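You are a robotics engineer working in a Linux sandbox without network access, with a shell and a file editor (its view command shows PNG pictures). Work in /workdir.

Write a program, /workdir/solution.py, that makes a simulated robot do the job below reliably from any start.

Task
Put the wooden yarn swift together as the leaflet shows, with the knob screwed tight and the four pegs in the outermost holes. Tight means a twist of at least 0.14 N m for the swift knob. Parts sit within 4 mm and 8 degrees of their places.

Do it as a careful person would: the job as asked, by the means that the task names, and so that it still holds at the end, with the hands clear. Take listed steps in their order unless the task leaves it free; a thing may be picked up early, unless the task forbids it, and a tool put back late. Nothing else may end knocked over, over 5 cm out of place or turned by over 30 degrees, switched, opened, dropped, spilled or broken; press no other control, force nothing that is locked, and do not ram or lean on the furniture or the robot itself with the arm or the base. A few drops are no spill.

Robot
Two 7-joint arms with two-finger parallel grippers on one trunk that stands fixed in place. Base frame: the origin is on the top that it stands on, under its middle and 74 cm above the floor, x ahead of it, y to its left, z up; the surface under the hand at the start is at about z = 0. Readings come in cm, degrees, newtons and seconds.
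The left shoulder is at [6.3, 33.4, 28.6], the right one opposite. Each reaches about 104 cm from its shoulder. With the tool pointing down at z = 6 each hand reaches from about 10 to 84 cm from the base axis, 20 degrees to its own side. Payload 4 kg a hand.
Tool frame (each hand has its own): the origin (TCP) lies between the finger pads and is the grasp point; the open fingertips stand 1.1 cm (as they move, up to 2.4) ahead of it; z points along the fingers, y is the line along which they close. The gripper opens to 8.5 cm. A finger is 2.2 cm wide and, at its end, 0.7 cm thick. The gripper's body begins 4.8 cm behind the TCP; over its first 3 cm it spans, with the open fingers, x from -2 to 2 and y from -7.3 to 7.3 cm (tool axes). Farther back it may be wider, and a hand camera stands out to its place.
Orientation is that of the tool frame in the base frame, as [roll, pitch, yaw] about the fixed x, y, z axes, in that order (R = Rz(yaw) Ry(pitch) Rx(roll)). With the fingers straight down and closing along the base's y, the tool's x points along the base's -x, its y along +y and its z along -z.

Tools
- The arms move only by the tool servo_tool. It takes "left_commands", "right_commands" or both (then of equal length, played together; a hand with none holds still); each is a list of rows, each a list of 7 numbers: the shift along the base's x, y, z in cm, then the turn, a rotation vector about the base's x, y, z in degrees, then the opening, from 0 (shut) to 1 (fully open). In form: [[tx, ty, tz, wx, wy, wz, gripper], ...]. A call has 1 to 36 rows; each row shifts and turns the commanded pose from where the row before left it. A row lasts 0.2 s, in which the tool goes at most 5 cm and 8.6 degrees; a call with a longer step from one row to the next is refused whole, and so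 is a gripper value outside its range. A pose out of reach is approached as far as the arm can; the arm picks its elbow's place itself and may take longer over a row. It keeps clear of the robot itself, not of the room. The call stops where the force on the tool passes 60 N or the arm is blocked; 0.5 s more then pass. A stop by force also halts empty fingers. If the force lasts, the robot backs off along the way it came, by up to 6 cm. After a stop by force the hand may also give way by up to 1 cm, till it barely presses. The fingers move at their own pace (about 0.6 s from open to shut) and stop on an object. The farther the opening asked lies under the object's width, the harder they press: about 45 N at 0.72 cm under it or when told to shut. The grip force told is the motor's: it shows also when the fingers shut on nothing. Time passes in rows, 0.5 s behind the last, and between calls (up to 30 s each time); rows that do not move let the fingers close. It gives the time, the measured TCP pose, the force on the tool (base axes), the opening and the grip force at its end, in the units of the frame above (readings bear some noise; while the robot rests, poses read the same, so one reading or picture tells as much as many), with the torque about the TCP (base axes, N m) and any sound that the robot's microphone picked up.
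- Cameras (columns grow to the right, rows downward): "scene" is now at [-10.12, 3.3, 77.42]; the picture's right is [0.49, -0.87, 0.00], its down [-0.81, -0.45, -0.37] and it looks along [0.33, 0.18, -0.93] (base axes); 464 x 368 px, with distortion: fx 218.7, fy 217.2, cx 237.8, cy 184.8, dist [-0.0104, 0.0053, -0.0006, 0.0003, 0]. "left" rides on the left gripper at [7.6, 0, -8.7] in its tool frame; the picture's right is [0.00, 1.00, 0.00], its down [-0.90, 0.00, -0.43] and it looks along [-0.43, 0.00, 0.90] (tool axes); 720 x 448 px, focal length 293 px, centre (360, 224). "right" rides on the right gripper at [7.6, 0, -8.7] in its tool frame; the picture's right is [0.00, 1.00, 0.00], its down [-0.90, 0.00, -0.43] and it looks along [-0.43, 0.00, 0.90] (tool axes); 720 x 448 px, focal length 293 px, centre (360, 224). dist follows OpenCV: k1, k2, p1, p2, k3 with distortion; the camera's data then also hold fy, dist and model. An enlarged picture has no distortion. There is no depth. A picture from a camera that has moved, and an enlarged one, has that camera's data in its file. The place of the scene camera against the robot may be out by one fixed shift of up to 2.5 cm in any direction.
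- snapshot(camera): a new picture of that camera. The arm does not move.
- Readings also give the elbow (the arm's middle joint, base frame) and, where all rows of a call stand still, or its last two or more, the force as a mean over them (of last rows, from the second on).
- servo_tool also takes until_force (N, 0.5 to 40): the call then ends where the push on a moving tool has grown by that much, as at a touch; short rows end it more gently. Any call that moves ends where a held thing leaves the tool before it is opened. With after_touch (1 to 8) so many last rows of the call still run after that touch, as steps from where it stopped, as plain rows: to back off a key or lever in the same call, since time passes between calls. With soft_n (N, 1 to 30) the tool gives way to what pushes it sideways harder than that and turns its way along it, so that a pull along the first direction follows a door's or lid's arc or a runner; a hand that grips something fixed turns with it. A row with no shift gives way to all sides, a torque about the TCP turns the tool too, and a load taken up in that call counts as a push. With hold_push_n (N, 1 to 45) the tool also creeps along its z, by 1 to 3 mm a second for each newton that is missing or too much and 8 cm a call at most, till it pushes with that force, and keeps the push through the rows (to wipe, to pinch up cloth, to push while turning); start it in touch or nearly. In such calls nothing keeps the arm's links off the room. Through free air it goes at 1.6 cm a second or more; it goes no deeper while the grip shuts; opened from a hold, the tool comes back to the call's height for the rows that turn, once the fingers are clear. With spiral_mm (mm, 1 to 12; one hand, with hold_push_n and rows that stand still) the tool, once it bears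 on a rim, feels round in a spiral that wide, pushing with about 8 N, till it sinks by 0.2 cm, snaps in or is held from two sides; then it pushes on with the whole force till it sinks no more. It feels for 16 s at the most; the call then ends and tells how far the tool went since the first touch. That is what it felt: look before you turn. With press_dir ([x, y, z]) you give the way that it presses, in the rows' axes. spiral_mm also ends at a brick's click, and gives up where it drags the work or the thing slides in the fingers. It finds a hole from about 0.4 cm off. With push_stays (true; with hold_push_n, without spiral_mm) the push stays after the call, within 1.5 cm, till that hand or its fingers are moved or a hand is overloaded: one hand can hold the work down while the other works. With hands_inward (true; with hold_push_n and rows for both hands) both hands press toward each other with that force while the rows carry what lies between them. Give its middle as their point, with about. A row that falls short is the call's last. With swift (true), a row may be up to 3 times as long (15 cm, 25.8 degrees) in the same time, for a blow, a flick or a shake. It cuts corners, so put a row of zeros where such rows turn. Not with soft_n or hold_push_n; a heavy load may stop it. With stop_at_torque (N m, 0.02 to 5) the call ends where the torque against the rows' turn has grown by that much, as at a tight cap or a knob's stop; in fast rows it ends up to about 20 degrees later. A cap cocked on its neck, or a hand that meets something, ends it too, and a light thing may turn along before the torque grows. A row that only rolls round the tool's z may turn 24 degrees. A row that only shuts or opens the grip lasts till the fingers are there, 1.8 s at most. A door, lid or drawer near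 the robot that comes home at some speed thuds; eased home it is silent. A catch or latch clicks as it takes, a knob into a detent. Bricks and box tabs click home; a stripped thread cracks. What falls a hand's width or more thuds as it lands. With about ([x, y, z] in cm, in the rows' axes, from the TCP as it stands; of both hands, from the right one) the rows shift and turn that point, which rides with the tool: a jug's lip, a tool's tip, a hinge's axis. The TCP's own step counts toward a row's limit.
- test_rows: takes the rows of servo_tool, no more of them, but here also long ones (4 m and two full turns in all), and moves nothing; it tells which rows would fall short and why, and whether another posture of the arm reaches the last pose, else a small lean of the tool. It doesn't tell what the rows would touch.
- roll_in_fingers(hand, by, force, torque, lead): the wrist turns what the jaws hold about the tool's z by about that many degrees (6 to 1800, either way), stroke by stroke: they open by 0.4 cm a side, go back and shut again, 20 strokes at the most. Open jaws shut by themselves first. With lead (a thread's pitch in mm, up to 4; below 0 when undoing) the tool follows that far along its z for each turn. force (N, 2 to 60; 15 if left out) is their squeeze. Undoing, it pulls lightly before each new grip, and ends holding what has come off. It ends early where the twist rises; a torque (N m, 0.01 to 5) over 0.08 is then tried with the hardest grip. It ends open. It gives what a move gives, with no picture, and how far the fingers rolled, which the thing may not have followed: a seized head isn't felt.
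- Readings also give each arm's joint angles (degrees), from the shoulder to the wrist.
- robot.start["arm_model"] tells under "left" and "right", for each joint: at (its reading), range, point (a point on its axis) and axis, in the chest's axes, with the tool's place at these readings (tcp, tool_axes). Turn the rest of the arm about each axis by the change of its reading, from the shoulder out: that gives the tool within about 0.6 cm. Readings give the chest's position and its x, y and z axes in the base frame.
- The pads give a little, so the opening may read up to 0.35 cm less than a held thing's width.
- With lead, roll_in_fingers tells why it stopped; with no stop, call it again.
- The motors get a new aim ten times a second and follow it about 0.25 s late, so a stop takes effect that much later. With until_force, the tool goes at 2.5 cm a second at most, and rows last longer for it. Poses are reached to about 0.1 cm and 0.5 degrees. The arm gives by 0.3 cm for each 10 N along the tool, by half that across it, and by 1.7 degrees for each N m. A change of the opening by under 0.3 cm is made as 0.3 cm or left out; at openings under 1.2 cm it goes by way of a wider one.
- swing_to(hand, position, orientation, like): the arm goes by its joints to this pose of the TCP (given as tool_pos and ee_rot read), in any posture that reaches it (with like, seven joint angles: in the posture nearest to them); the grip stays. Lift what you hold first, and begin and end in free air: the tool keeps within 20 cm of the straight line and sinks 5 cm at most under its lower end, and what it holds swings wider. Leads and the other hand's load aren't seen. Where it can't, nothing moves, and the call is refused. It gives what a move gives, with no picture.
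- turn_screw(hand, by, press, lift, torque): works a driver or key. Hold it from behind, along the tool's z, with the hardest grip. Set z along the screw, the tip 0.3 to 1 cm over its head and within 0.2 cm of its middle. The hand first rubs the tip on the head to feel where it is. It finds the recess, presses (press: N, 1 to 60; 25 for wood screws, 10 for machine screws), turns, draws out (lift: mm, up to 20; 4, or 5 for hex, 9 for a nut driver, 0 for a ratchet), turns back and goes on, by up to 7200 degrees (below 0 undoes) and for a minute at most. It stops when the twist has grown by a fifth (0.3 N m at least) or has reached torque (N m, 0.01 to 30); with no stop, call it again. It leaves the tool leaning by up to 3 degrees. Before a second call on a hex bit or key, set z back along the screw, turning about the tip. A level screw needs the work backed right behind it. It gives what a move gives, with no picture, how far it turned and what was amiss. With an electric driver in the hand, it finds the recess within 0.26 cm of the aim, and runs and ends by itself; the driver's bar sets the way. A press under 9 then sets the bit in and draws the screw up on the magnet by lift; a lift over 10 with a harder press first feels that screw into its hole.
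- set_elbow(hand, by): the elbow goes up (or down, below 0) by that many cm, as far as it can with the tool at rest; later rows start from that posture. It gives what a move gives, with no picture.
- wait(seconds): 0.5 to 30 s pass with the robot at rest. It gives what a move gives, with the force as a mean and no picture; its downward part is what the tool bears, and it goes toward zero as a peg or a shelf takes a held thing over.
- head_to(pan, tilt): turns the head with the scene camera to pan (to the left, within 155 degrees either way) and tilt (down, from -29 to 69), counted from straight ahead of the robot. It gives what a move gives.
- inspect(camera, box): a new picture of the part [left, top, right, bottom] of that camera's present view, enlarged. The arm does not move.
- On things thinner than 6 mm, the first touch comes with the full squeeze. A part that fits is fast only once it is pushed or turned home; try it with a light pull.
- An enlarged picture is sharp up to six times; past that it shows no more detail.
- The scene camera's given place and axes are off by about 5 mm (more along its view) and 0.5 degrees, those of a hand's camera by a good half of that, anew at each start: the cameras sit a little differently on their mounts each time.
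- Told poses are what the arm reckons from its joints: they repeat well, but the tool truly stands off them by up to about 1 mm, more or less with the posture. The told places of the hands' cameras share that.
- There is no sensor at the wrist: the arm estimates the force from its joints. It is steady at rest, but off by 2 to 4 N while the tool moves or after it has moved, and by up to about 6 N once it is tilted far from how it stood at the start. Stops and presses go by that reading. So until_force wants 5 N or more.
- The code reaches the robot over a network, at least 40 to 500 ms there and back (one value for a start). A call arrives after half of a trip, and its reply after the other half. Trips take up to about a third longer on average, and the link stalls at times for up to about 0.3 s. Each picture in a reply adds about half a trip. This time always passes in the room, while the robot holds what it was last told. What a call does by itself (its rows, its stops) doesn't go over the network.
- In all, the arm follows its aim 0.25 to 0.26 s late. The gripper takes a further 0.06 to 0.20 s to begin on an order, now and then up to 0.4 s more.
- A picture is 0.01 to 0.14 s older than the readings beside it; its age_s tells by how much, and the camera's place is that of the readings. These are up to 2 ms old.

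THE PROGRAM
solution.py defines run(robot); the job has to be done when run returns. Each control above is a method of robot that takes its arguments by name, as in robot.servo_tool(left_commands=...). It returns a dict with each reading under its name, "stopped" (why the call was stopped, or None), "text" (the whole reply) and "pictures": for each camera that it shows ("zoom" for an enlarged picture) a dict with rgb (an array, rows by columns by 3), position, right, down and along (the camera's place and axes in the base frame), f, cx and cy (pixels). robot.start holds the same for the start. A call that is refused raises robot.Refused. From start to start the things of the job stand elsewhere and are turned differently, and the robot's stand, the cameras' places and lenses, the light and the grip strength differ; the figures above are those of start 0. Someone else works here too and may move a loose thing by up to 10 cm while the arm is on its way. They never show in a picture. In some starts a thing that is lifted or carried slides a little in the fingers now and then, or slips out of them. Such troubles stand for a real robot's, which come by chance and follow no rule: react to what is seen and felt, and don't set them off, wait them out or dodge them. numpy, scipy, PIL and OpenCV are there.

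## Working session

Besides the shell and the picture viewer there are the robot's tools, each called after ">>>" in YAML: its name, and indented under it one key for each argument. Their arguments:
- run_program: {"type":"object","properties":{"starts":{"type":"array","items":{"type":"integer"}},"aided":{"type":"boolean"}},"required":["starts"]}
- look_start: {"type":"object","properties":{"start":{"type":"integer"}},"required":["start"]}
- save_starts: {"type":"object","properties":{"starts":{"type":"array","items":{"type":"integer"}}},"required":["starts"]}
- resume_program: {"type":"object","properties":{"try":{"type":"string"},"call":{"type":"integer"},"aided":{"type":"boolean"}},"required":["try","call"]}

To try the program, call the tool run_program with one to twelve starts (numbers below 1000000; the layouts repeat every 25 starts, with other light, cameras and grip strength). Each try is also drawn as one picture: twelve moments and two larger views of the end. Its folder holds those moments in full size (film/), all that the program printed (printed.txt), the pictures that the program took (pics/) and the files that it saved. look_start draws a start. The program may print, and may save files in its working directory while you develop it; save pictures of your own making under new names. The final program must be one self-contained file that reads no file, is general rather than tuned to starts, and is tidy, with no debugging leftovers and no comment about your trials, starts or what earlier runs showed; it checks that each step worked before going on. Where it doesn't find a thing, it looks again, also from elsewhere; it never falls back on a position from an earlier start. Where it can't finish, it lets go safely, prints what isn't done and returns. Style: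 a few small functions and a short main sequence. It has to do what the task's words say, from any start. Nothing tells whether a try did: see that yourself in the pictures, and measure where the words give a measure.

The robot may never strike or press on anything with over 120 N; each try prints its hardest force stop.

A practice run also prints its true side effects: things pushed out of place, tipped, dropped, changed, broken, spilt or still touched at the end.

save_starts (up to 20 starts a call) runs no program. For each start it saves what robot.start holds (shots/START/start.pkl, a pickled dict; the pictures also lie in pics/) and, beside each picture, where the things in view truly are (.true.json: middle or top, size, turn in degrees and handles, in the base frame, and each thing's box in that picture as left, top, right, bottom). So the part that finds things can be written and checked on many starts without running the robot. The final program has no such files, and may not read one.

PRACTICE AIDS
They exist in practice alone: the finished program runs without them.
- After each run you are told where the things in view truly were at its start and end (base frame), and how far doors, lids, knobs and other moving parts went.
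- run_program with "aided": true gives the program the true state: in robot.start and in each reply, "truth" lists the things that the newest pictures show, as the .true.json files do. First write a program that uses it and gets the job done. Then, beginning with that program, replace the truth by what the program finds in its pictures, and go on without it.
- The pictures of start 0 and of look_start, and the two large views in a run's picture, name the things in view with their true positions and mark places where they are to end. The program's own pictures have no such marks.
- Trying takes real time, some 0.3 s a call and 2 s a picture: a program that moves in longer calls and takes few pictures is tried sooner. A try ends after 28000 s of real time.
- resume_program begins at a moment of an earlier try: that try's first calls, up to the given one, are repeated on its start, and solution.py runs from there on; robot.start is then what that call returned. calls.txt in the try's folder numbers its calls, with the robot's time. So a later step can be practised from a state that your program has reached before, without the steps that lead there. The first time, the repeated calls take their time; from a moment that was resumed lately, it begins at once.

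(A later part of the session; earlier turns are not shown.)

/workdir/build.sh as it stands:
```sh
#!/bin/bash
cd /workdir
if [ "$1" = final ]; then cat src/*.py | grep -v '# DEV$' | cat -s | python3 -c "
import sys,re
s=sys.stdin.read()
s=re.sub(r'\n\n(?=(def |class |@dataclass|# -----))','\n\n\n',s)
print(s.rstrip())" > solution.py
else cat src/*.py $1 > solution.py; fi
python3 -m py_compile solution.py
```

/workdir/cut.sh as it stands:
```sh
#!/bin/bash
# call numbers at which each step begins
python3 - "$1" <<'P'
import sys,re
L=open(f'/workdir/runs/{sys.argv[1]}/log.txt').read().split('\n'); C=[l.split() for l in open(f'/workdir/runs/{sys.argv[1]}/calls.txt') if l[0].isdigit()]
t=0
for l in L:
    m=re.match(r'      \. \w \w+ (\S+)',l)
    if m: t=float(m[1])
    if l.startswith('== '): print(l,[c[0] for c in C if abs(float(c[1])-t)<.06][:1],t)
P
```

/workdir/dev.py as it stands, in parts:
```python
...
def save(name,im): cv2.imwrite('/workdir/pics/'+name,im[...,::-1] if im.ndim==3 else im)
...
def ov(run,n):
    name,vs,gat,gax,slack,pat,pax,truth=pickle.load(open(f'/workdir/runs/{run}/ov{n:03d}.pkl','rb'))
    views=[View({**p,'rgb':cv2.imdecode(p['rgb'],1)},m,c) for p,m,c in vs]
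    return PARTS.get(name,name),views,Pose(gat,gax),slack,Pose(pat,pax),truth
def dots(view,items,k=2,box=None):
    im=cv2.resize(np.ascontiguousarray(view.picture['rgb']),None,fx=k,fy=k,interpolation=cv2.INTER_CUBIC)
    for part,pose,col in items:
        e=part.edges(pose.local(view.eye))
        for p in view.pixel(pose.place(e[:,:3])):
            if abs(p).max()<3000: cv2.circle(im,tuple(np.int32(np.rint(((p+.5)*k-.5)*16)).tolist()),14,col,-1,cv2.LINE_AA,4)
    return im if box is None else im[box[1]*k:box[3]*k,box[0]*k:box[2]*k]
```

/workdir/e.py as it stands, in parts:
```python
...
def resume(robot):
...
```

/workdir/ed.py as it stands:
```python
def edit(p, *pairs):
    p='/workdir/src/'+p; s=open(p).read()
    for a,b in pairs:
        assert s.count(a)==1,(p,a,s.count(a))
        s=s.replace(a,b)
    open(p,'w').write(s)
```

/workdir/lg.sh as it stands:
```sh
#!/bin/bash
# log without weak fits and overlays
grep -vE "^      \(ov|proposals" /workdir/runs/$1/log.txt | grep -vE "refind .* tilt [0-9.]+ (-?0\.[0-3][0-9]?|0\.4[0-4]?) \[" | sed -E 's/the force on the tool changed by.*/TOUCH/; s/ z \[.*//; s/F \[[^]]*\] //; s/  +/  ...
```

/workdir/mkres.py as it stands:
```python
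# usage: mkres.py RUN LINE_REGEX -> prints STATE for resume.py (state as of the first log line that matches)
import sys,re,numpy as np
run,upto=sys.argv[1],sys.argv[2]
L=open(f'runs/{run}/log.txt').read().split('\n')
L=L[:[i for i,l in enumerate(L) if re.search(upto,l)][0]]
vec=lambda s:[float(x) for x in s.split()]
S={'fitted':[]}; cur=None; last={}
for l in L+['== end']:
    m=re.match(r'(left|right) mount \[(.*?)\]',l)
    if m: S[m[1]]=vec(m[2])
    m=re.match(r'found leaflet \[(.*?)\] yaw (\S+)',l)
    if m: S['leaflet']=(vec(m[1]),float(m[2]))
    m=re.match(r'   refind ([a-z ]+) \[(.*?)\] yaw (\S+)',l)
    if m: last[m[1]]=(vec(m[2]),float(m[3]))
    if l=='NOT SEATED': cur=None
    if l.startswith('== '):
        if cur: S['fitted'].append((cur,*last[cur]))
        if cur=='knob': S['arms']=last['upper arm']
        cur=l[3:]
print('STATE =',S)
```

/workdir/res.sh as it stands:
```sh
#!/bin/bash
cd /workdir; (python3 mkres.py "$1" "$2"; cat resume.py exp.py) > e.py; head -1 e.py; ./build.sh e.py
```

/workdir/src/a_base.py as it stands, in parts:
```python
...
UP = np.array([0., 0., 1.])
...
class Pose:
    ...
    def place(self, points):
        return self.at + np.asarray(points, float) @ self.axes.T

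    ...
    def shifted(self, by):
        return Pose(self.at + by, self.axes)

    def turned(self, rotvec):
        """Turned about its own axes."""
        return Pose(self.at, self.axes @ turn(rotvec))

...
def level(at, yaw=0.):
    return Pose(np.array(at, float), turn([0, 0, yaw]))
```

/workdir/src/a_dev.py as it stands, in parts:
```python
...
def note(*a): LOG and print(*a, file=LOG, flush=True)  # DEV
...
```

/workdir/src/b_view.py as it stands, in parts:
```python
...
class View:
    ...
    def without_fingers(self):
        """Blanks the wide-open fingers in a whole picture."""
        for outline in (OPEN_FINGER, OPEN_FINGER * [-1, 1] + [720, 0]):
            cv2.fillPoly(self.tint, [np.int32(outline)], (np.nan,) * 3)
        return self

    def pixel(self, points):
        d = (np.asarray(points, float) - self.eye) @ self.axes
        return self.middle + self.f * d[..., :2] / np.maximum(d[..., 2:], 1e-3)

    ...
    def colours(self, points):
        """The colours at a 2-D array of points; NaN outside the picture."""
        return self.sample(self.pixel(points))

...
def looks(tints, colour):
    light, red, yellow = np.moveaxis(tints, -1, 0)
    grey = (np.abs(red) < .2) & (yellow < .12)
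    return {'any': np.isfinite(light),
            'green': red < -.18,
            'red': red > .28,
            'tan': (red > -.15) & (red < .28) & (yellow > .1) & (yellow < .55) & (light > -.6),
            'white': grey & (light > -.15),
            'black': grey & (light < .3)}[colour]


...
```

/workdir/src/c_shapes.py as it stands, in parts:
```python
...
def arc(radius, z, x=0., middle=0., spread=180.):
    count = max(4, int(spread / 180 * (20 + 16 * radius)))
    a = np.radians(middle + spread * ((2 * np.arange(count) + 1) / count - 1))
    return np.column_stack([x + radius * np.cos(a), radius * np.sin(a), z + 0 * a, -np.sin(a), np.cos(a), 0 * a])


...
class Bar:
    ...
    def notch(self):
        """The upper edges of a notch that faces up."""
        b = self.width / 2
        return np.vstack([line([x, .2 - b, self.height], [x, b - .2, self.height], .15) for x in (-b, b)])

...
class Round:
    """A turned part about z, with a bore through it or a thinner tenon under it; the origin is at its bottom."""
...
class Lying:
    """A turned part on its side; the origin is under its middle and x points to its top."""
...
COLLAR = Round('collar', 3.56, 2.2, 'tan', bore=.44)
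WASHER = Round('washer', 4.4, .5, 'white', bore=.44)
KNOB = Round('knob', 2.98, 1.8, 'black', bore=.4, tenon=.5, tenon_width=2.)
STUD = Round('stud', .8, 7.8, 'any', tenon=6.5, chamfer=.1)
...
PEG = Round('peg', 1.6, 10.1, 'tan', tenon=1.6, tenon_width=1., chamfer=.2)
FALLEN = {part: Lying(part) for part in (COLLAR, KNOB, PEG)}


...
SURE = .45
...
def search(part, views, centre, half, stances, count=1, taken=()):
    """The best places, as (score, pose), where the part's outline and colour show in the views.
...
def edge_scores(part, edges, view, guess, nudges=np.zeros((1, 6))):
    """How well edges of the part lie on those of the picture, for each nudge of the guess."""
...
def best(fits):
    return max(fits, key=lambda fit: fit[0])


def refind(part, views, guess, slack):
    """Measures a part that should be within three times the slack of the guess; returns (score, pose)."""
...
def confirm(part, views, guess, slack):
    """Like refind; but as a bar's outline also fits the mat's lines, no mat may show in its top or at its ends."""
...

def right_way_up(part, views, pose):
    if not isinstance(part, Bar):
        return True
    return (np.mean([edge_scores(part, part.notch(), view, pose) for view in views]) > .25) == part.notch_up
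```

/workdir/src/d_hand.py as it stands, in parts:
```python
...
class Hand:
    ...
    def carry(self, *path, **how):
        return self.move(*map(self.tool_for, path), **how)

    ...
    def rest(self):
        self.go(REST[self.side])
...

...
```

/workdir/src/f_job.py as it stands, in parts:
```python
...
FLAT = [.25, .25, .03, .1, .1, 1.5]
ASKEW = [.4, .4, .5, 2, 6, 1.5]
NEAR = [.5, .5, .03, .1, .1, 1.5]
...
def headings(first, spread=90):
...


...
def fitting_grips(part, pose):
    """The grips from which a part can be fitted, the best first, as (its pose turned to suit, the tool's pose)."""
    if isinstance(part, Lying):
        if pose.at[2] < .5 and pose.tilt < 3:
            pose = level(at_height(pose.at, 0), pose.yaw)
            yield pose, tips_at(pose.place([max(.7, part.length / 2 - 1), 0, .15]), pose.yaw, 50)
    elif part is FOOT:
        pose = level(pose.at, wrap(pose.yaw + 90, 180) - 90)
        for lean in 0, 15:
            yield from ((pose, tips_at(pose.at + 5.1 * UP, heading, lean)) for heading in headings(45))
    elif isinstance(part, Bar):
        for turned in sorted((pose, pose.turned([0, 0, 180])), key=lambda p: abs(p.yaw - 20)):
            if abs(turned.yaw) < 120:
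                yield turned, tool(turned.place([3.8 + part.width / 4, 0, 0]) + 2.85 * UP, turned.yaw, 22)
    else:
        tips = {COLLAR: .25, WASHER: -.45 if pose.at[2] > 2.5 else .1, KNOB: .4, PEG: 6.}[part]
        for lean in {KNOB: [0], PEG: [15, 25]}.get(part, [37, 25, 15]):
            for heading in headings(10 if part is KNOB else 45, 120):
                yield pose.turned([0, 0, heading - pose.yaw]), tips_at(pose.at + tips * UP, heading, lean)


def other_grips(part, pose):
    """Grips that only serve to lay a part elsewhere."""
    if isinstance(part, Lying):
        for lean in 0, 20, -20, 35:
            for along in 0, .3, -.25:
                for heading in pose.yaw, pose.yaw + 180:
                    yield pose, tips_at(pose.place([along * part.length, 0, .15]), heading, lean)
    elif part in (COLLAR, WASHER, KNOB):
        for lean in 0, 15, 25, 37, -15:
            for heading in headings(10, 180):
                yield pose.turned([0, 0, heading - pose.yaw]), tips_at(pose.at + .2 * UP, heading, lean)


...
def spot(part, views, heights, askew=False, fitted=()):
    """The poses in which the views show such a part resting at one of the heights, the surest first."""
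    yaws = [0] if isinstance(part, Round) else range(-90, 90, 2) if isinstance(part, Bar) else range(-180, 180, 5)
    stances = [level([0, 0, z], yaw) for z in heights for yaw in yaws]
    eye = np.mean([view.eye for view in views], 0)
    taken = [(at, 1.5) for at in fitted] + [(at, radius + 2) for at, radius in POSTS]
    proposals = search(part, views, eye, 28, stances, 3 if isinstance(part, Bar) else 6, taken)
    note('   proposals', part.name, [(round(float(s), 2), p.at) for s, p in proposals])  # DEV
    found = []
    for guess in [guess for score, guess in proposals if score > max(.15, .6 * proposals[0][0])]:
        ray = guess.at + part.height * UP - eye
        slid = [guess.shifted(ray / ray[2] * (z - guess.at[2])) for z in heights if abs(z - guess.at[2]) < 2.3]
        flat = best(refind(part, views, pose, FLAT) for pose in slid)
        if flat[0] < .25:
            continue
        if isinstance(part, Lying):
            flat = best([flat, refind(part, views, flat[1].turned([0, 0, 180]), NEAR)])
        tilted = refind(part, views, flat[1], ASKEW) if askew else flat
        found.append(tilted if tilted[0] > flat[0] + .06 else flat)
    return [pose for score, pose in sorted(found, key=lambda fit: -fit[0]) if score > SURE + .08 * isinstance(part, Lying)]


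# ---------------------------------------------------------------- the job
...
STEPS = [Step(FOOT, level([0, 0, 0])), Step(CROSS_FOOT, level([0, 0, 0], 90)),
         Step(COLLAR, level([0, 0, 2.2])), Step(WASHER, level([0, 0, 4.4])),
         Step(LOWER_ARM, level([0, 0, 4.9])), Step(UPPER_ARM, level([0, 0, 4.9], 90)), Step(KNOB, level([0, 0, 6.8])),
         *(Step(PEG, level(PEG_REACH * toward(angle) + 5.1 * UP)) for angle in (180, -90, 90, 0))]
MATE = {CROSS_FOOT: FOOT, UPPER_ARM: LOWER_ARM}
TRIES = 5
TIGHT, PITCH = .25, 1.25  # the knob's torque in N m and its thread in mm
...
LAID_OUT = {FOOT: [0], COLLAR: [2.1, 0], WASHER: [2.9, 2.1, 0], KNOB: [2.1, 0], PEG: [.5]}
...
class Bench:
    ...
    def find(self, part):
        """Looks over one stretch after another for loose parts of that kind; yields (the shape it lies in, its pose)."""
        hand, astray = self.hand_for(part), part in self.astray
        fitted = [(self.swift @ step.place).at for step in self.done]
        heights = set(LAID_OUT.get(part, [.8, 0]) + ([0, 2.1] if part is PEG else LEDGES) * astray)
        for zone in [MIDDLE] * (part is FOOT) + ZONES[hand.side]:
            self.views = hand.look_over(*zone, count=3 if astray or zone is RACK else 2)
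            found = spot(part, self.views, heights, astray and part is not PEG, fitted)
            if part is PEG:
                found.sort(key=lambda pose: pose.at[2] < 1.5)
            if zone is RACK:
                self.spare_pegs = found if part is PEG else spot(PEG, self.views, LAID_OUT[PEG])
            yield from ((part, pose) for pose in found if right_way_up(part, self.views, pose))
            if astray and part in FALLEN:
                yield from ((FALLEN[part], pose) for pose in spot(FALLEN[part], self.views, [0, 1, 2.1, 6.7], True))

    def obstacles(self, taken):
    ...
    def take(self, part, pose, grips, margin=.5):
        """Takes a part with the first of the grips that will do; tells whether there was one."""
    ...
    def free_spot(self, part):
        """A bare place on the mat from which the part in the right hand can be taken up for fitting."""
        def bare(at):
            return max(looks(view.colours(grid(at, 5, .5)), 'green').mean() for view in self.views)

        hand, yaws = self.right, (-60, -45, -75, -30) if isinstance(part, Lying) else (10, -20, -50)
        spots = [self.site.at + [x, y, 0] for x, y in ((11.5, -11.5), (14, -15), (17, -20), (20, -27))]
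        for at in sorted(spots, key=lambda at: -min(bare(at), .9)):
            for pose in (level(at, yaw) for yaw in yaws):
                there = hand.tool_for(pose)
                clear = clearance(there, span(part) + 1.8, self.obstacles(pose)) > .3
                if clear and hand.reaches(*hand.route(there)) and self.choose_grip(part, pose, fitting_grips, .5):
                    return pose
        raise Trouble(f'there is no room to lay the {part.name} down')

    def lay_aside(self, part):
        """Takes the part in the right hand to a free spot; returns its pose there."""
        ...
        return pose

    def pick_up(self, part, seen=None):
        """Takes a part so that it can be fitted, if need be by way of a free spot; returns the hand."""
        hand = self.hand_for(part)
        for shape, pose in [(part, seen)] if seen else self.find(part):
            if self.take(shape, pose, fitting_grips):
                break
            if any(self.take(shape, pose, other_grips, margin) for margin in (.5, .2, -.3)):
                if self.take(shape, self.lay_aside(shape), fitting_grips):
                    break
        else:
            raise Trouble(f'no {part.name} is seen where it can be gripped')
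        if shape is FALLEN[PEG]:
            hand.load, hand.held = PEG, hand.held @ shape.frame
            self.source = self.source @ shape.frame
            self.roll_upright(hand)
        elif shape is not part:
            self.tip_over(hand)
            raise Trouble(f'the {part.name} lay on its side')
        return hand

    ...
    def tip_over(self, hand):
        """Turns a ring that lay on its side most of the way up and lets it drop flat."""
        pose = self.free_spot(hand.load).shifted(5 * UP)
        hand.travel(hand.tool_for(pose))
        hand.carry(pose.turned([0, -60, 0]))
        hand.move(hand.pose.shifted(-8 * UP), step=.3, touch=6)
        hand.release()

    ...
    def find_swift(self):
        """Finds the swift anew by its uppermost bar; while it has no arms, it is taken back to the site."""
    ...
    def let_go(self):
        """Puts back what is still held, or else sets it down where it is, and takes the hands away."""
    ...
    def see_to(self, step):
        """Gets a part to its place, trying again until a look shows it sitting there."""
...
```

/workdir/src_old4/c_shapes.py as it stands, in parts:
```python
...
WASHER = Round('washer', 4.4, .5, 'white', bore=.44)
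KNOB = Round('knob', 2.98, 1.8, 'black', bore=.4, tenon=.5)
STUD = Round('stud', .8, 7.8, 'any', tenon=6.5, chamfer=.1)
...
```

```bash
cd /workdir && cat > reg2.py <<'E'
from dev import *
import glob,dev,sys,re
dev.tell=lambda *a:None
for run in sorted(glob.glob('runs/03[789]_*')+glob.glob('runs/040_*')):
  run=run[5:]; log=open(f'runs/{run}/log.txt').read().split('\n'); out=[]
  for i,l in enumerate(log):
    m=re.search(r'\(ov(\d+)\)',l)
    if not m or not re.search(r'refind (swift foot|cross foot|lower arm|upper arm)',log[i-1]): continue
    s0=float(re.search(r'tilt \S+ (\S+)',log[i-1])[1])
    if s0<SURE: continue
    part,views,guess,slack,pose,truth=ov(run,int(m[1]))
    if np.allclose(slack,FLAT) or np.allclose(slack,ASKEW): continue
    if len(views)>1:
        for v in views: v.without_fingers()
    dev.refind=lambda *a:(s0,pose)
    s=confirm(part,views,guess,slack)[0]
    if s<s0-.03: out.append(f'{m[1]} {part.name} {len(views)}v {s0:.2f}->{s:.2f}')
  print(run,out)
E
python3 reg2.py
```

```text
037_start10 []
037_start11 []
038_start6 []
039_start100 []
039_start101 []
039_start102 []
039_start103 []
040_start104 []
040_start105 ['002 swift foot 2v 0.60->0.00', '013 swift foot 2v 0.61->0.00', '030 swift foot 2v 0.64->0.00', '031 swift foot 1v 0.62->0.00', '048 swift foot 2v 0.65->0.00', '049 swift foot 1v 0.66->0.00', '066 swift foot 2v 0.66->0.00', '067 swift foot 1v 0.67->0.00', '084 swift foot 2v 0.65->0.00', '085 swift foot 1v 0.66->0.00']
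040_start106 []
040_start107 []
040_start108 []
040_start109 []
040_start110 []
040_start111 []
040_start112 []
040_start125 []
040_start126 ['001 swift foot 1v 0.68->0.00']
040_start127 []
```

```bash
cd /workdir && python3 - <<'E'
from ed import edit
edit('b_view.py',("""            'white': grey""","""            'brass': (red > 0) & (yellow > .6),
            'white': grey"""))
edit('c_shapes.py',
("bore=.4, tenon=.5, tenon_width=2.)","bore=.4, tenon=.5)"),
("""FALLEN = {part: Lying(part) for part in (COLLAR, KNOB, PEG)}
""","""UPTURNED_KNOB = Round('upturned knob', 2.98, 1.3, 'black', bore=1.)
LYING_KNOB, LYING_PEG = Lying(KNOB), Lying(PEG)
FALLEN = {COLLAR: [Lying(COLLAR)], KNOB: [UPTURNED_KNOB, LYING_KNOB], PEG: [LYING_PEG]}
"""),
("""def right_way_up(part, views, pose):
    if not isinstance(part, Bar):
        return True
    return (np.mean([edge_scores(part, part.notch(), view, pose) for view in views]) > .25) == part.notch_up
""","""def brass_share(views, points):
    return np.mean([looks(view.colours(points[None]), 'brass') for view in views])


def right_way_round(part, views, pose):
    \"\"\"Whether a bar's notch, or the knob's brass hub, shows on the side where that pose has it.\"\"\"
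    if isinstance(part, Bar):
        return (np.mean([edge_scores(part, part.notch(), view, pose) for view in views]) > .25) == part.notch_up
    if part is LYING_KNOB:
        return brass_share(views, (pose @ part.frame).place(arc(.8, .1)[:, :3])) > .15
    if part in (KNOB, UPTURNED_KNOB):
        note('      brass', brass_share(views, pose.place(arc(.7, KNOB.height)[:, :3])))  # DEV
        return (brass_share(views, pose.place(arc(.7, KNOB.height)[:, :3])) > .25) == (part is UPTURNED_KNOB)
    return True
"""))
edit('f_job.py',
("""            flat = best([flat, refind(part, views, flat[1].turned([0, 0, 180]), NEAR)])
""","""            ends = flat, refind(part, views, flat[1].turned([0, 0, 180]), NEAR)
            flat = max(ends, key=lambda fit: fit[0] + right_way_round(part, views, fit[1]))
"""),
("""    return [pose for score, pose in sorted(found, key=lambda fit: -fit[0]) if score > SURE + .08 * isinstance(part, Lying)]
""","""    return [pose for score, pose in sorted(found, key=lambda fit: -fit[0])
            if score > SURE + .08 * isinstance(part, Lying) and right_way_round(part, views, pose)]
"""),
("""            yield from ((part, pose) for pose in found if right_way_up(part, self.views, pose))
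            if astray and part in FALLEN:
                yield from ((FALLEN[part], pose) for pose in spot(FALLEN[part], self.views, [0, 1, 2.1, 6.7], True))
""","""            yield from ((part, pose) for pose in found)
            for shape in FALLEN.get(part, []) * astray:
                yield from ((shape, pose) for pose in spot(shape, self.views, [0, 1, 2.1, 6.7], True))
"""),
("if shape is FALLEN[PEG]:","if shape is LYING_PEG:"),
("lay on its side')","did not lie the right way up')"),
("""KNOB: .4, PEG: 6.}[part]
        for lean in {KNOB: [0], PEG: [15, 25]}.get(part, [37, 25, 15]):
            for heading in headings(10 if part is KNOB else 45, 120):
""","""KNOB: .4, UPTURNED_KNOB: .15, PEG: 6.}[part]
        for lean in {KNOB: [0], UPTURNED_KNOB: [60], PEG: [15, 25]}.get(part, [37, 25, 15]):
            for heading in headings({KNOB: 10, UPTURNED_KNOB: -60}.get(part, 45), 120):
"""),
("elif part in (COLLAR, WASHER, KNOB):","elif part in (COLLAR, WASHER, KNOB, UPTURNED_KNOB):"),
("(-60, -45, -75, -30) if isinstance(part, Lying) else (10, -20, -50)","(10, -20, -50) if part in LAID_OUT else (-60, -45, -75, -30)"),
("""Turns a ring that lay on its side most of the way up and lets it drop flat.""","""Gives a ring in the slanting tool most of a quarter turn and lets it tip the rest of the way."""),
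("hand.carry(pose.turned([0, -60, 0]))","hand.carry(pose.turned([0, hand.pose.tilt - 194, 0]))"),
("TRIES = 5","TRIES = 6"))
E
python3 - <<'E'
from dev import *
import dev, glob; dev.tell=lambda *a:None
part,views,guess,slack,pose,truth=ov('040_start110',100)
views=[v.without_fingers() for v in views]
F=LYING_KNOB
for yaw in (5,185):
    s,p=refind(F,views,level([19.6,16.1,6.7],yaw),FLAT); print(s,p.at,p.yaw, brass_share(views, (p @ F.frame).place(arc(.8, .1)[:, :3])))
print([(p.at,p.yaw,p.tilt) for p in spot(F,views,[0,1,2.1,6.7],True)], spot(UPTURNED_KNOB,views,[0,1,2.1,6.7],True))
import re
for run in sorted(glob.glob('runs/03[79]_*')+glob.glob('runs/040_*')):
  run=run[5:]; log=open(f'runs/{run}/log.txt').read().split('\n'); out=[]
  for i,l in enumerate(log):
    m=re.search(r'\(ov(\d+)\)',l)
    if m and 'refind knob' in log[i-1] and float(re.search(r'tilt \S+ (\S+)',log[i-1])[1])>SURE:
        part,views,guess,slack,pose,truth=ov(run,int(m[1]))
        if len(views)>1: out.append(round(float(brass_share(views, pose.place(arc(.7, KNOB.height)[:, :3]))),2))
  print(out,end=' ')
E
cat > exp.py <<'E'

def run(robot):
    bench = resume(robot)
    global TRIES
    TRIES = 4
    hand = bench.right
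    try:
        bench.pick_up(KNOB); at = bench.lay_aside(KNOB)
        UPTURNED_KNOB.height, UPTURNED_KNOB.bore = 1.8, .4
        assert bench.take(UPTURNED_KNOB, at, fitting_grips); bench.tip_over(hand)
        UPTURNED_KNOB.height, UPTURNED_KNOB.bore = 1.3, 1.
        bench.astray.add(KNOB)
        shape, pose = next(bench.find(KNOB)); note('GAVE', shape.name, pose.at, pose.yaw)
        if shape is LYING_KNOB:
            assert bench.take(shape, pose.shifted(-.5 * pose.axes[:, 0] * -1).turned([0, 0, 180]), fitting_grips); bench.tip_over(hand)
        hand.rest()
        bench.see_to(STEPS[6])
    except Trouble as trouble: note('GAVE UP', trouble); bench.let_go()
E
./cut.sh 040_start110; ./res.sh 040_start110 "== knob"
```

```text
0.5753351585047273 [19.43 16.22  6.7 ] 4.824567141188878 0.7291666666666666
0.6002635839362138 [19.92 16.27  6.7 ] -175.19979943181067 0.0
[(array([19.43, 16.24,  6.7 ]), np.float64(2.8030263079221838), np.float64(0.0036101266159060228))] []
[0.0, 0.0] [0.0, 0.0] [0.0, 0.0, 0.0] [0.0, 0.0] [0.0, 0.0] [0.0, 0.0] [0.0, 0.0] [] [0.0, 0.0] [0.0, 0.0] [0.0, 0.0] [0.0, 0.0] [0.0] [0.0, 0.0, 0.0, 0.0, 0.0] [] [] [] [0.0, 0.0] == swift foot ['22'] 44.0
== cross foot ['48'] 79.0
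== collar ['80'] 134.3
== washer ['120'] 192.0
== lower arm ['160'] 249.1
== upper arm ['192'] 305.0
== knob ['226'] 359.1
== knob ['291'] 474.5
== knob ['347'] 630.2
== knob ['403'] 780.0
== knob ['459'] 929.3
STATE = {'fitted': [('swift foot', [17.96, 15.43, 0.0], -90.0), ('cross foot', [17.94, 15.62, 0.16], 0.3), ('collar', [18.07, 15.63, 2.2], -89.7), ('washer', [18.16, 15.64, 4.4], -89.7), ('lower arm', [17.99, 15.78, 4.92], -89.3), ('upper arm', [18.02, 15.8, 5.16], 0.9)], 'left': [0.35, 0.08, -0.19, 0.01, -0.07, 0.04], 'right': [0.12, 0.16, -0.14, 0.26, -0.19, 0.16], 'leaflet': ([39.2, 16.2, 0.0], 5.0)}
```

```bash
cd /workdir && python3 - <<'E'
s=open('exp.py').read()
s=s.replace("    try:\n        bench.pick_up","    try:\n        if robot.start['clock'] > 420:\n            bench.astray.add(KNOB); bench.find_swift(); bench.see_to(STEPS[6]); return\n        bench.pick_up")
open('exp.py','w').write(s)
E
./res.sh 040_start110 "== knob" >/dev/null
```

```text
(no output)
```

>>> resume_program:
  try: "040_start110"
  call: 291
  aided: true

```text
start 110: the program ran to its end; ended at 613 s after 80 calls; force stops 0; side effects: none; picture: runs/041_start110/film.png
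truly, at the start (base frame, cm): swift foot middle [15.4, 16.2, 3.9], turned -86.0 degrees; cross foot middle [18.7, 43.9, 1.9], turned 1.0 degrees; swift arm middle [18.6, 50.9, 1.7], turned 1.0 degrees; swift arm middle [18.6, 57.5, 1.7], turned 1.0 degrees; wooden collar middle [7.5, -10.9, 3.2], turned -91.0 degrees; nylon washer middle [8.3, -18.9, 3.2], turned -91.0 degrees; yarn peg middle [20.0, -11.1, 5.6], turned -91.0 degrees; yarn peg middle [25.5, -11.2, 5.6], turned -91.0 degrees; yarn peg middle [19.8, -19.1, 5.6], turned -91.0 degrees; yarn peg middle [25.3, -19.2, 5.6], turned -91.0 degrees; swift knob middle [14.0, -11.5, 3.0], turned -91.0 degrees; long parts board middle [18.7, 50.5, 0.4], turned -89.0 degrees; yarn swift leaflet middle [48.6, 16.8, 13.3], turned -85.0 degrees; peg rack board middle [15.9, -15.0, 1.5], turned -91.0 degrees
truly, at the end (base frame, cm): swift foot middle [17.5, 15.9, 3.9], turned -90.0 degrees; cross foot middle [17.5, 15.8, 1.1], turned 0.0 degrees; swift arm middle [17.5, 15.9, 5.8], turned -89.0 degrees; swift arm middle [31.7, 2.4, 2.3], turned -75.0 degrees; yarn peg middle [20.0, -11.1, 5.6], turned -91.0 degrees; yarn peg middle [25.5, -11.2, 5.6], turned -91.0 degrees; yarn peg middle [19.8, -19.1, 5.6], turned -91.0 degrees; yarn peg middle [25.3, -19.2, 5.6], turned -91.0 degrees; swift knob middle [25.8, -6.4, 1.5], turned -36.0 degrees; long parts board middle [18.7, 50.6, 0.4], turned -89.0 degrees; peg rack board middle [15.9, -15.1, 1.5], turned -91.0 degrees; yellow t-shirt middle [52.1, -42.2, -0.1], its own corners (two of the hem, then the upper outer ends) [[29.0, -25.8, 0.2], [29.0, -59.2, 0.2], [63.4, -60.4, -8.7], [63.6, -17.3, 0.3]], the middle of its top edge [72.4, -42.5, 0.2], 100%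 lying open
knob: the fallen knob is not where it was expected
```

>>> resume_program:
  try: "040_start110"
  call: 226
  aided: true

```text
start 110: the program crashed; ended at 529 s after 87 calls; force stops 0; side effects: none; picture: runs/042_start110/film.png
truly, at the start (base frame, cm): swift foot middle [15.4, 16.2, 3.9], turned -86.0 degrees; cross foot middle [18.7, 43.9, 1.9], turned 1.0 degrees; swift arm middle [18.6, 50.9, 1.7], turned 1.0 degrees; swift arm middle [18.6, 57.5, 1.7], turned 1.0 degrees; wooden collar middle [7.5, -10.9, 3.2], turned -91.0 degrees; nylon washer middle [8.3, -18.9, 3.2], turned -91.0 degrees; yarn peg middle [20.0, -11.1, 5.6], turned -91.0 degrees; yarn peg middle [25.5, -11.2, 5.6], turned -91.0 degrees; yarn peg middle [19.8, -19.1, 5.6], turned -91.0 degrees; yarn peg middle [25.3, -19.2, 5.6], turned -91.0 degrees; swift knob middle [14.0, -11.5, 3.0], turned -91.0 degrees; long parts board middle [18.7, 50.5, 0.4], turned -89.0 degrees; yarn swift leaflet middle [48.6, 16.8, 13.3], turned -85.0 degrees; peg rack board middle [15.9, -15.0, 1.5], turned -91.0 degrees
truly, at the end (base frame, cm): swift foot middle [18.0, 15.6, 3.9], turned -90.0 degrees; cross foot middle [18.0, 15.6, 1.1], turned 0.0 degrees; swift arm middle [18.0, 15.7, 5.8], turned -89.0 degrees; swift arm middle [18.0, 15.7, 5.8], turned 1.0 degrees; wooden collar middle [18.0, 15.6, 3.3], turned -136.0 degrees; yarn peg middle [20.0, -11.1, 5.6], turned -91.0 degrees; yarn peg middle [25.5, -11.2, 5.6], turned -91.0 degrees; yarn peg middle [19.8, -19.1, 5.6], turned -91.0 degrees; yarn peg middle [25.3, -19.2, 5.6], turned -91.0 degrees; swift knob middle [31.9, 1.8, 1.5], turned -166.0 degrees; long parts board middle [18.7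, 50.6, 0.4], turned -89.0 degrees; yarn swift leaflet middle [48.6, 16.8, 13.3], turned -85.0 degrees
Traceback (most recent call last):
  File "solution.py", line 1375, in run
    shape, pose = next(bench.find(KNOB)); note('GAVE', shape.name, pose.at, pose.yaw)
                  ~~~~^^^^^^^^^^^^^^^^^^
StopIteration
```

```bash
cd /workdir; ./lg.sh 041_start110 150 | sed -E 's/q \[[^]]*\] //' | head -70; echo ------; grep -E "proposals.*knob|refind.*knob.* 0\.[4-9][0-9]? \[|grip|brass" runs/042_start110/log.txt | sed -E 's/array//g; s/ +/ /g' | cut -c1-200 | head -40
```

```text
 . r servo 479.1 [24.5 11.08 22.9 ] w 8.51 
 . r servo 480.6 [27.5 18.99 22.97] w 8.51 
 refind upper arm [17.6 15.79 4.9 ] yaw 0.8 tilt 0.0 0.77 [-0.42 -0.01 0. ] | true [17.5, 15.7, 5.8] yaw -89.0 tilt 0
 confirmed 0.77
 . r servo 485.4 [ 27.04 -25.98 22.04] w 8.51 
 . r swing 486.3 [ 27.05 -26. 22.04] w 8.51 
== knob
 . r servo 488.0 [ 27.45 -15.99 23. ] w 8.51 
 . r servo 489.3 [30.56 -7.94 22.96] w 8.51 
 . r servo 490.7 [22. -7.17 22.97] w 8.51 
 refind peg [ 25.59 -11.12 0.5 ] yaw 0.0 tilt 0.0 0.83 [ 0.05 -0.02 0. ] | true [25.5, -11.2, 5.6] yaw -91.0 tilt 0
 refind peg [ 25.48 -19.12 0.5 ] yaw -0.0 tilt 0.0 0.83 [ 0.04 -0.02 0. ] | true [25.3, -19.2, 5.6] yaw -91.0 tilt 0
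 refind peg [ 19.98 -19.04 0.5 ] yaw 0.0 tilt 0.0 0.79 [ 0.04 -0.04 0. ] | true [19.8, -19.1, 5.6] yaw -91.0 tilt 0
 refind peg [ 20.09 -11.03 0.5 ] yaw 0.0 tilt 0.0 0.87 [-0.05 -0.04 0. ] | true [20.0, -11.1, 5.6] yaw -91.0 tilt 0
 refind fallen knob [19.94 16.02 6.71] yaw -175.1 tilt 0.0 0.59 [-0.09 0.71 0.01] | true [19.3, 16.1, 8.2] yaw -86.0 tilt 90
 refind fallen knob [19.43 16.04 6.71] yaw 4.8 tilt 0.0 0.62 [-0.51 0.02 0. ] | true [19.3, 16.1, 8.2] yaw -86.0 tilt 90
 refind fallen knob [19.52 16. 6.76] yaw 4.6 tilt 2.2 0.61 [ 0.09 -0.04 0.05] | true [19.3, 16.1, 8.2] yaw -86.0 tilt 90
 refind fallen knob [43.58 -5.01 1.78] yaw -75.4 tilt 1.7 0.46 [-0.29 0.02 -0.32] | true [19.3, 16.1, 8.2] yaw -86.0 tilt 90
 grip fallen knob heading -175 lean 35 other_grips 0.2
 . r servo 513.3 [19.35 15.97 13.88] w 3.83 
 refind fallen knob [19.39 16. 6.74] yaw 4.7 tilt 0.8 0.73 [-0.05 -0.04 0.03] | true [19.3, 16.1, 8.2] yaw -86.0 tilt 90
 refind fallen knob [19.39 15.94 6.74] yaw 4.7 tilt 0.8 0.86 [ 0. -0.06 -0. ] | true [19.3, 16.1, 8.2] yaw -86.0 tilt 90
 . r servo 515.3 [19.33 15.96 13.45] w 3.83 
 . r servo 518.3 [19.33 15.93 8.87] w 3.83 
 . r servo 519.1 [19.32 15.91 9.04] w 3.83 
 . r servo 520.1 [19.34 15.87 9.07] w 3.4 
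 . r servo 521.2 [19.33 15.99 11.08] w 3.4 
 . r servo 525.2 [32.05 0.53 5.37] w 3.4 
 . r servo 526.0 [32.07 0.7 3.63] w 3.4 
 . r servo 527.8 [31.98 0.65 3.08] w 3.4 stopped in row 6 (right hand): TOUCH
 . r servo 528.9 [31.89 0.61 3.17] w 5.28 
 . r servo 530.0 [31.91 0.62 7.25] w 5.28 
 grip fallen knob heading -75 lean 50 fitting_grips 0.5
 . r servo 539.2 [32.41 -1.14 6.91] w 4.75 
TROUBLE the fallen knob is not where it was expected
 . r servo 540.5 [32.4 -1.13 6.96] w 6.57 
 . r servo 541.6 [32.38 -1.06 10.93] w 6.57 
 . r servo 546.2 [ 26.93 -26.04 22.01] w 6.57 
 . r swing 561.7 [ 27.06 -26.04 21.96] w 6.57 
 . l servo 563.0 [28. 56.04 22.04] w 0.0 
 . l swing 563.9 [28. 56.04 22.04] w 0.0 
 . r servo 567.2 [24.4 10.98 22.99] w 8.51 
 . r servo 568.5 [27.51 18.94 23.01] w 8.51 
 . r servo 572.2 [ 26.99 -26.05 22.09] w 8.51 
 . r swing 573.3 [ 26.99 -26.03 22.08] w 8.51 
NOT SEATED
 . r servo 576.8 [24.5 11.01 22.95] w 8.51 
 . r servo 578.1 [27.54 18.98 22.93] w 8.51 
 confirmed 0.04
 refind upper arm [17.56 15.98 4.88] yaw -88.9 tilt 0.0 0.84 [ 0.02 -0.08 -0.02] | true [17.5, 15.9, 5.8] yaw -89.0 tilt 0
 . r servo 585.0 [20.55 -4.01 22.99] w 8.51 
 . r servo 586.4 [23.5 4.04 22.94] w 8.51 
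 confirmed 0.04
 refind upper arm [17.55 15.98 4.92] yaw -88.8 tilt 0.0 0.73 [ 0.19 -0.07 0.02] | true [17.5, 15.9, 5.8] yaw -89.0 tilt 0
 . r servo 593.1 [12.5 11.08 23.08] w 8.51 
 . r servo 594.4 [15.5 18.98 22.88] w 8.51 
 confirmed 0.02
 refind upper arm [17.59 16. 4.91] yaw -88.9 tilt 0.0 0.76 [-0.1 0.03 0.01] | true [17.5, 15.9, 5.8] yaw -89.0 tilt 0
 . r servo 600.0 [22.47 16.98 23.06] w 8.51 
 . r servo 601.3 [25.47 24.94 22.92] w 8.51 
 confirmed 0.06
 refind upper arm [17.58 15.99 4.9 ] yaw -88.9 tilt 0.1 0.82 [ 0.07 -0.1 -0. ] | true [17.5, 15.9, 5.8] yaw -89.0 tilt 0
GAVE UP the swift is nowhere to be seen
 . r servo 609.9 [ 27.02 -26.01 22.13] w 8.51 
 . r swing 610.9 [ 27.08 -26.05 21.99] w 8.51 
 . l servo 612.1 [28. 56.03 22.03] w 0.0 
 . l swing 613.0 [28. 56.03 22.02] w 0.0 
------
 proposals knob [(0.92, ([ 14.08, -11.45, 2.1 ])), (0.18, ([40.78, 4.45, 0. ])), (0.09, ([-1.82, 8.55, 0. ])), (0.08, ([1.28, 7.35, 2.1 ])), (0.04, ([45.68, -3.75, 0. ])), (0.02, ([47.38, 10.05, 2.1 ]
 refind knob [ 14.07 -11.43 2.1 ] yaw -0.0 tilt 0.0 0.79 [-0. 0.01 0. ] | true [14.0, -11.5, 3.0] yaw -91.0 tilt 0 z [2.1, 3.9]
 brass 0.0
 grip knob heading 10 lean 15 other_grips 0.5
 refind knob [ 14.1 -11.41 2.1 ] yaw 10.0 tilt 0.0 0.75 [0.03 0.03 0. ] | true [14.0, -11.5, 3.0] yaw -91.0 tilt 0 z [2.1, 3.9]
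 grip knob heading 10 lean 0 fitting_grips 0.5
 refind knob [31.99 0.65 0. ] yaw 10.0 tilt 0.0 0.79 [-0.01 0.15 0. ] | true [31.9, 0.5, 0.9] yaw -91.0 tilt 0 z [0.0, 1.8]
 grip upturned knob heading -75 lean 60 fitting_grips 0.5
 refind upturned knob [31.96 0.57 0. ] yaw -75.0 tilt 0.0 0.79 [-0.04 0.07 0. ] | true [31.8, 0.5, 0.9] yaw -92.0 tilt 0 z [0.0, 1.8]
 proposals knob [(0.19, ([31.55, 1.75, 0.8 ])), (0.13, ([ 10.55, -27.85, 4.4 ])), (0.1, ([0.55, 7.95, 0.8 ])), (0.08, ([40.75, 4.45, 0. ])), (0.07, ([ 8.35, -5.05, 6.7 ])), (0.05, ([37.55, 2.35, 4.4 ]
 proposals upturned knob [(0.18, ([31.95, 1.75, 1. ])), (0.18, ([ 11.05, -27.15, 6.7 ])), (0.13, ([-1.95, 9.25, 0. ])), (0.1, ([1.35, 7.15, 2.1 ])), (0.06, ([40.75, 4.45, 0. ])), (0.05, ([ 7.95, -24.9
 proposals fallen knob [(0.37, ([31.55, 2.35, 0. ])), (0.35, ([39.75, 2.75, 0. ])), (0.31, ([42.95, -5.65, 1. ])), (0.29, ([ 9.15, -26.65, 2.1 ])), (0.28, ([ 10.75, -28.25, 2.1 ])), (0.28, ([46.15, -4
 refind fallen knob [43.54 -5.45 -0. ] yaw 104.7 tilt 0.0 0.42 [-0.09 0.01 -0. ] | true [31.9, 1.8, 1.5] yaw -166.0 tilt 90 z [-0.2, 3.3]
 refind fallen knob [42.82 -5.63 1. ] yaw 104.8 tilt 0.0 0.45 [-0.13 0.02 -0. ] | true [31.9, 1.8, 1.5] yaw -166.0 tilt 90 z [-0.2, 3.3]
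 refind fallen knob [42.16 -5.8 2.1 ] yaw 104.6 tilt 0.0 0.41 [-0.04 0.05 -0. ] | true [31.9, 1.8, 1.5] yaw -166.0 tilt 90 z [-0.2, 3.3]
 refind fallen knob [42.69 -5.19 1. ] yaw -75.5 tilt 0.0 0.44 [-0.13 0.44 -0. ] | true [31.9, 1.8, 1.5] yaw -166.0 tilt 90 z [-0.2, 3.3]
 refind fallen knob [42.51 -5.62 0.76] yaw 104.5 tilt 1.9 0.45 [-0.31 0.01 -0.24] | true [31.9, 1.8, 1.5] yaw -166.0 tilt 90 z [-0.2, 3.3]
 proposals knob [(0.11, ([-2.18, -6.67, 0. ])), (0.1, ([ 0.82, -8.97, 0.8 ])), (0.09, ([2.32, 6.73, 4.4 ])), (0.08, ([11.72, 26.63, 6.7 ])), (0.08, ([32.12, 2.03, 0. ])), (0.08, ([-5.78, -7.27, 0. ]))
 proposals upturned knob [(0.13, ([-2.28, -7.07, 0. ])), (0.12, ([ 0.92, -7.07, 0. ])), (0.09, ([-5.48, -6.87, 1. ])), (0.08, ([3.22, 7.23, 6.7 ])), (0.07, ([ 9.02, 27.03, 6.7 ])), (0.06, ([32.42, 2.2
 proposals fallen knob [(0.33, ([36.92, 25.53, 1. ])), (0.33, ([ 9.92, 27.53, 6.7 ])), (0.29, ([6.72, 5.93, 6.7 ])), (0.26, ([38.92, 5.73, 0. ])), (0.25, ([11.12, 27.93, 6.7 ])), (0.24, ([5.12, 6.73, 
 proposals knob [(0.17, ([ 6. , 25.75, 4.4 ])), (0.15, ([31.2 , 1.65, 0.8 ])), (0.14, ([-7.4 , -0.45, 0.8 ])), (0.12, ([ 9.5 , 25.15, 6.7 ])), (0.1, ([-6.4 , 3.05, 0. ])), (0.09, ([ 10. , -23.95, 6.7 
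 proposals upturned knob [(0.16, ([-7.2 , 0.05, 0. ])), (0.14, ([31.4 , 1.65, 2.1 ])), (0.12, ([-9.7 , 3.75, 0. ])), (0.12, ([ 6.4 , 24.35, 6.7 ])), (0.08, ([ 9.7 , -24.65, 6.7 ])), (0.08, ([ 9.6 , 24
 proposals fallen knob [(0.65, ([-6.8 , 1.95, 0. ])), (0.55, ([ 7. , 26.15, 6.7 ])), (0.53, ([ 6.2 , 25.55, 6.7 ])), (0.52, ([-7. , 0.75, 0. ])), (0.49, ([ 8.4 , 24.95, 6.7 ])), (0.46, ([ 9.2 , 25.95,
 refind fallen knob [-5.25 2.19 2.1 ] yaw -94.5 tilt 0.0 0.4 [-0.01 0.39 -0. ] | true [31.9, 1.8, 1.5] yaw -166.0 tilt 90 z [-0.2, 3.3]
 refind fallen knob [-5.24 2.18 2.12] yaw -94.4 tilt 1.6 0.41 [ 0.01 -0.01 0.02] | true [31.9, 1.8, 1.5] yaw -166.0 tilt 90 z [-0.2, 3.3]
 refind fallen knob [-5.25 1.61 2.1 ] yaw 90.4 tilt 0.0 0.42 [ 0.1 0.89 -0. ] | true [31.9, 1.8, 1.5] yaw -166.0 tilt 90 z [-0.2, 3.3]
 proposals knob [(0.3, ([-10.4, -3.2, 6.7])), (0.27, ([-14.3, -5.9, 0.8])), (0.22, ([-7.6, -6.6, 4.4])), (0.19, ([30.3, 3.4, 2.1])), (0.19, ([-10.9, -7. , 2.1])), (0.15, ([-8.3, 1. , 6.7]))]
 proposals upturned knob [(0.29, ([-10.5, -2.8, 6.7])), (0.28, ([-15.1, -6.7, 0. ])), (0.17, ([-11.8, -5.9, 1. ])), (0.14, ([31.8, 2.2, 0. ])), (0.14, ([-0.6, -7.1, 1. ])), (0.13, ([ 4.8, -8.3, 2.1]))
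 proposals fallen knob [(0.52, ([-4.4, -6.8, 1. ])), (0.52, ([-11.6, -2.2, 1. ])), (0.51, ([-7.4, 1.8, 6.7])), (0.49, ([1.8, 7. , 6.7])), (0.49, ([-12.2, -3. , 0. ])), (0.48, ([-7.4, -2.6, 1. ]))]
 proposals knob [(0.17, ([4.63, 6.48, 4.4 ])), (0.13, ([0.83, 7.08, 4.4 ])), (0.08, ([32.43, 1.98, 0. ])), (0.08, ([8.03, 5.48, 6.7 ])), (0.08, ([40.63, 5.38, 0. ])), (0.07, ([39.23, 18.18, 0.8 ]))]
 proposals upturned knob [(0.19, ([6.03, 6.28, 6.7 ])), (0.12, ([2.53, 8.48, 6.7 ])), (0.08, ([32.53, 1.78, 0. ])), (0.05, ([-6.67, -2.22, 2.1 ])), (0.05, ([40.63, 5.18, 1. ])), (0.05, ([10.93, 28.08,
 proposals fallen knob [(0.54, ([2.53, 6.58, 6.7 ])), (0.45, ([4.33, 7.78, 6.7 ])), (0.33, ([39.73, 5.98, 0. ])), (0.29, ([8.13, 5.78, 6.7 ])), (0.29, ([6.13, 6.18, 6.7 ])), (0.28, ([7.13, 6.38, 6.7 ]
```

View /workdir/runs/041_start110/film.png

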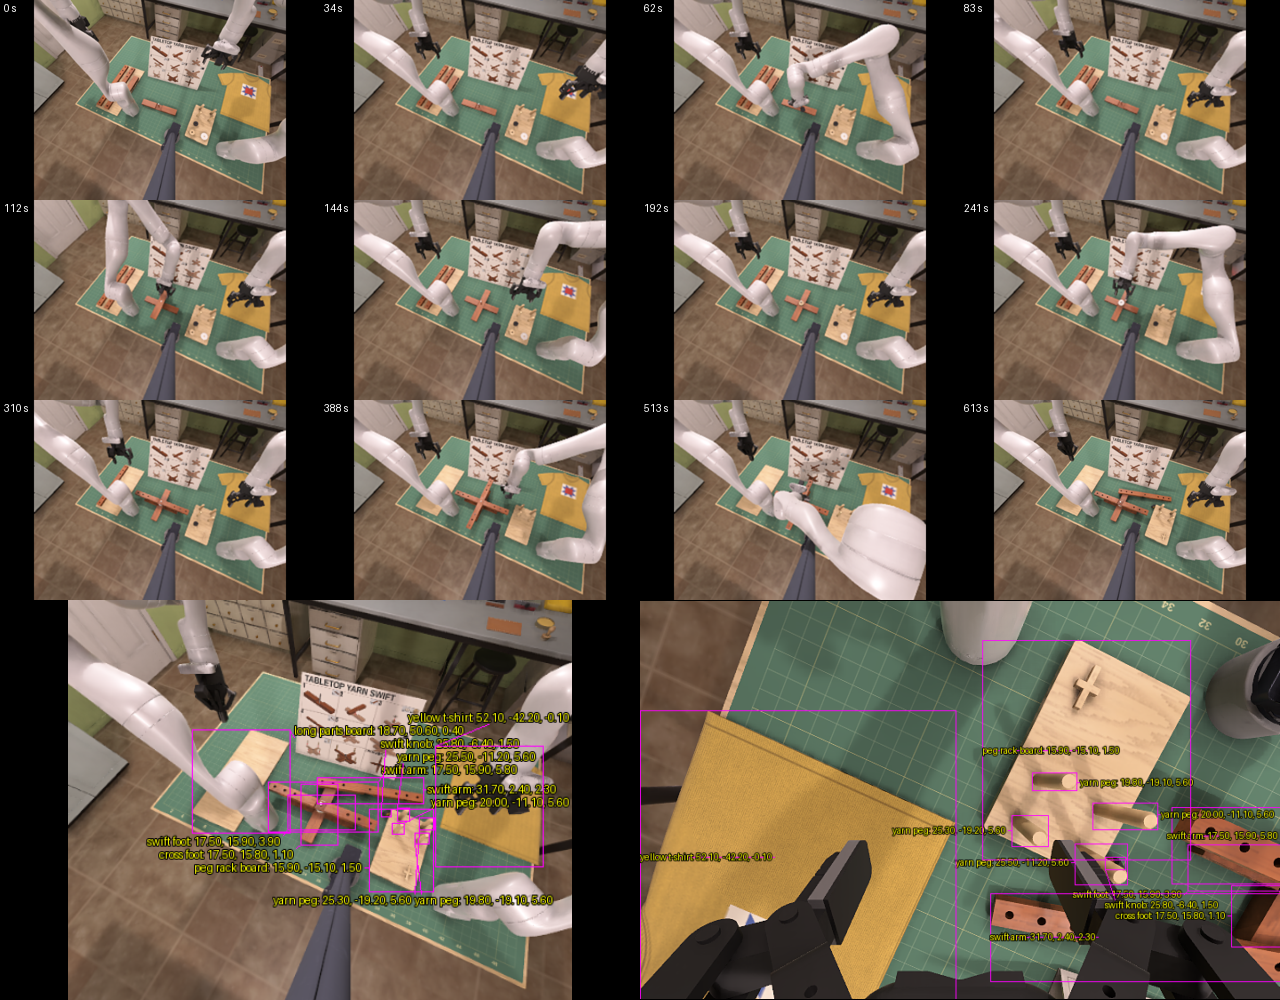

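```bash
cd /workdir && grep -A12 -m1 "proposals fallen knob" runs/042_start110/log.txt | cut -c1-110; n=$(grep -A2 -m1 "proposals fallen knob" runs/042_start110/log.txt | grep -o "ov[0-9]*" | cut -c3- | sed 's/^0*//'); python3 - $n <<'E'
from dev import *
import sys
part,views,guess,slack,pose,truth=ov('042_start110',int(sys.argv[1]))
rows=[]
for items in ([],[(LYING_KNOB,pose,(0,255,255))]):
  row=[]
  for v in views:
    u=np.int32(v.pixel([31.9,1.8,1.5])); row.append(dots(v,items,4,(u[0]-40,u[1]-35,u[0]+40,u[1]+35)))
  rows.append(np.hstack(row))
save('a.jpg',np.vstack(rows))
E
```

```text
   proposals fallen knob [(0.37, array([31.55,  2.35,  0.  ])), (0.35, array([39.75,  2.75,  0.  ])), (0.31, a
   refind fallen knob [31.7   2.41  0.  ] yaw -65.1 tilt 0.0 0.32 [0.15 0.06 0.  ] | true [31.9, 1.8, 1.5] yaw
      (ov023)
   refind fallen knob [31.09  1.97  1.  ] yaw -65.1 tilt 0.0 0.27 [-0.17  0.06 -0.  ] | true [31.9, 1.8, 1.5] 
      (ov024)
   refind fallen knob [31.11  1.41  2.1 ] yaw -64.9 tilt 0.0 0.25 [ 0.16 -0.02  0.  ] | true [31.9, 1.8, 1.5] 
      (ov025)
   refind fallen knob [31.77  0.51 -0.  ] yaw 114.8 tilt 0.0 0.34 [ 0.07 -1.9  -0.  ] | true [31.9, 1.8, 1.5] 
      (ov026)
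   refind fallen knob [31.59  2.08  0.58] yaw 114.6 tilt 9.4 0.38 [-0.18  1.57  0.58] | true [31.9, 1.8, 1.5] 
      (ov027)
   refind fallen knob [40.14  2.95  0.  ] yaw 179.9 tilt 0.0 0.18 [0.39 0.2  0.  ] | true [31.9, 1.8, 1.5] yaw
      (ov028)
```

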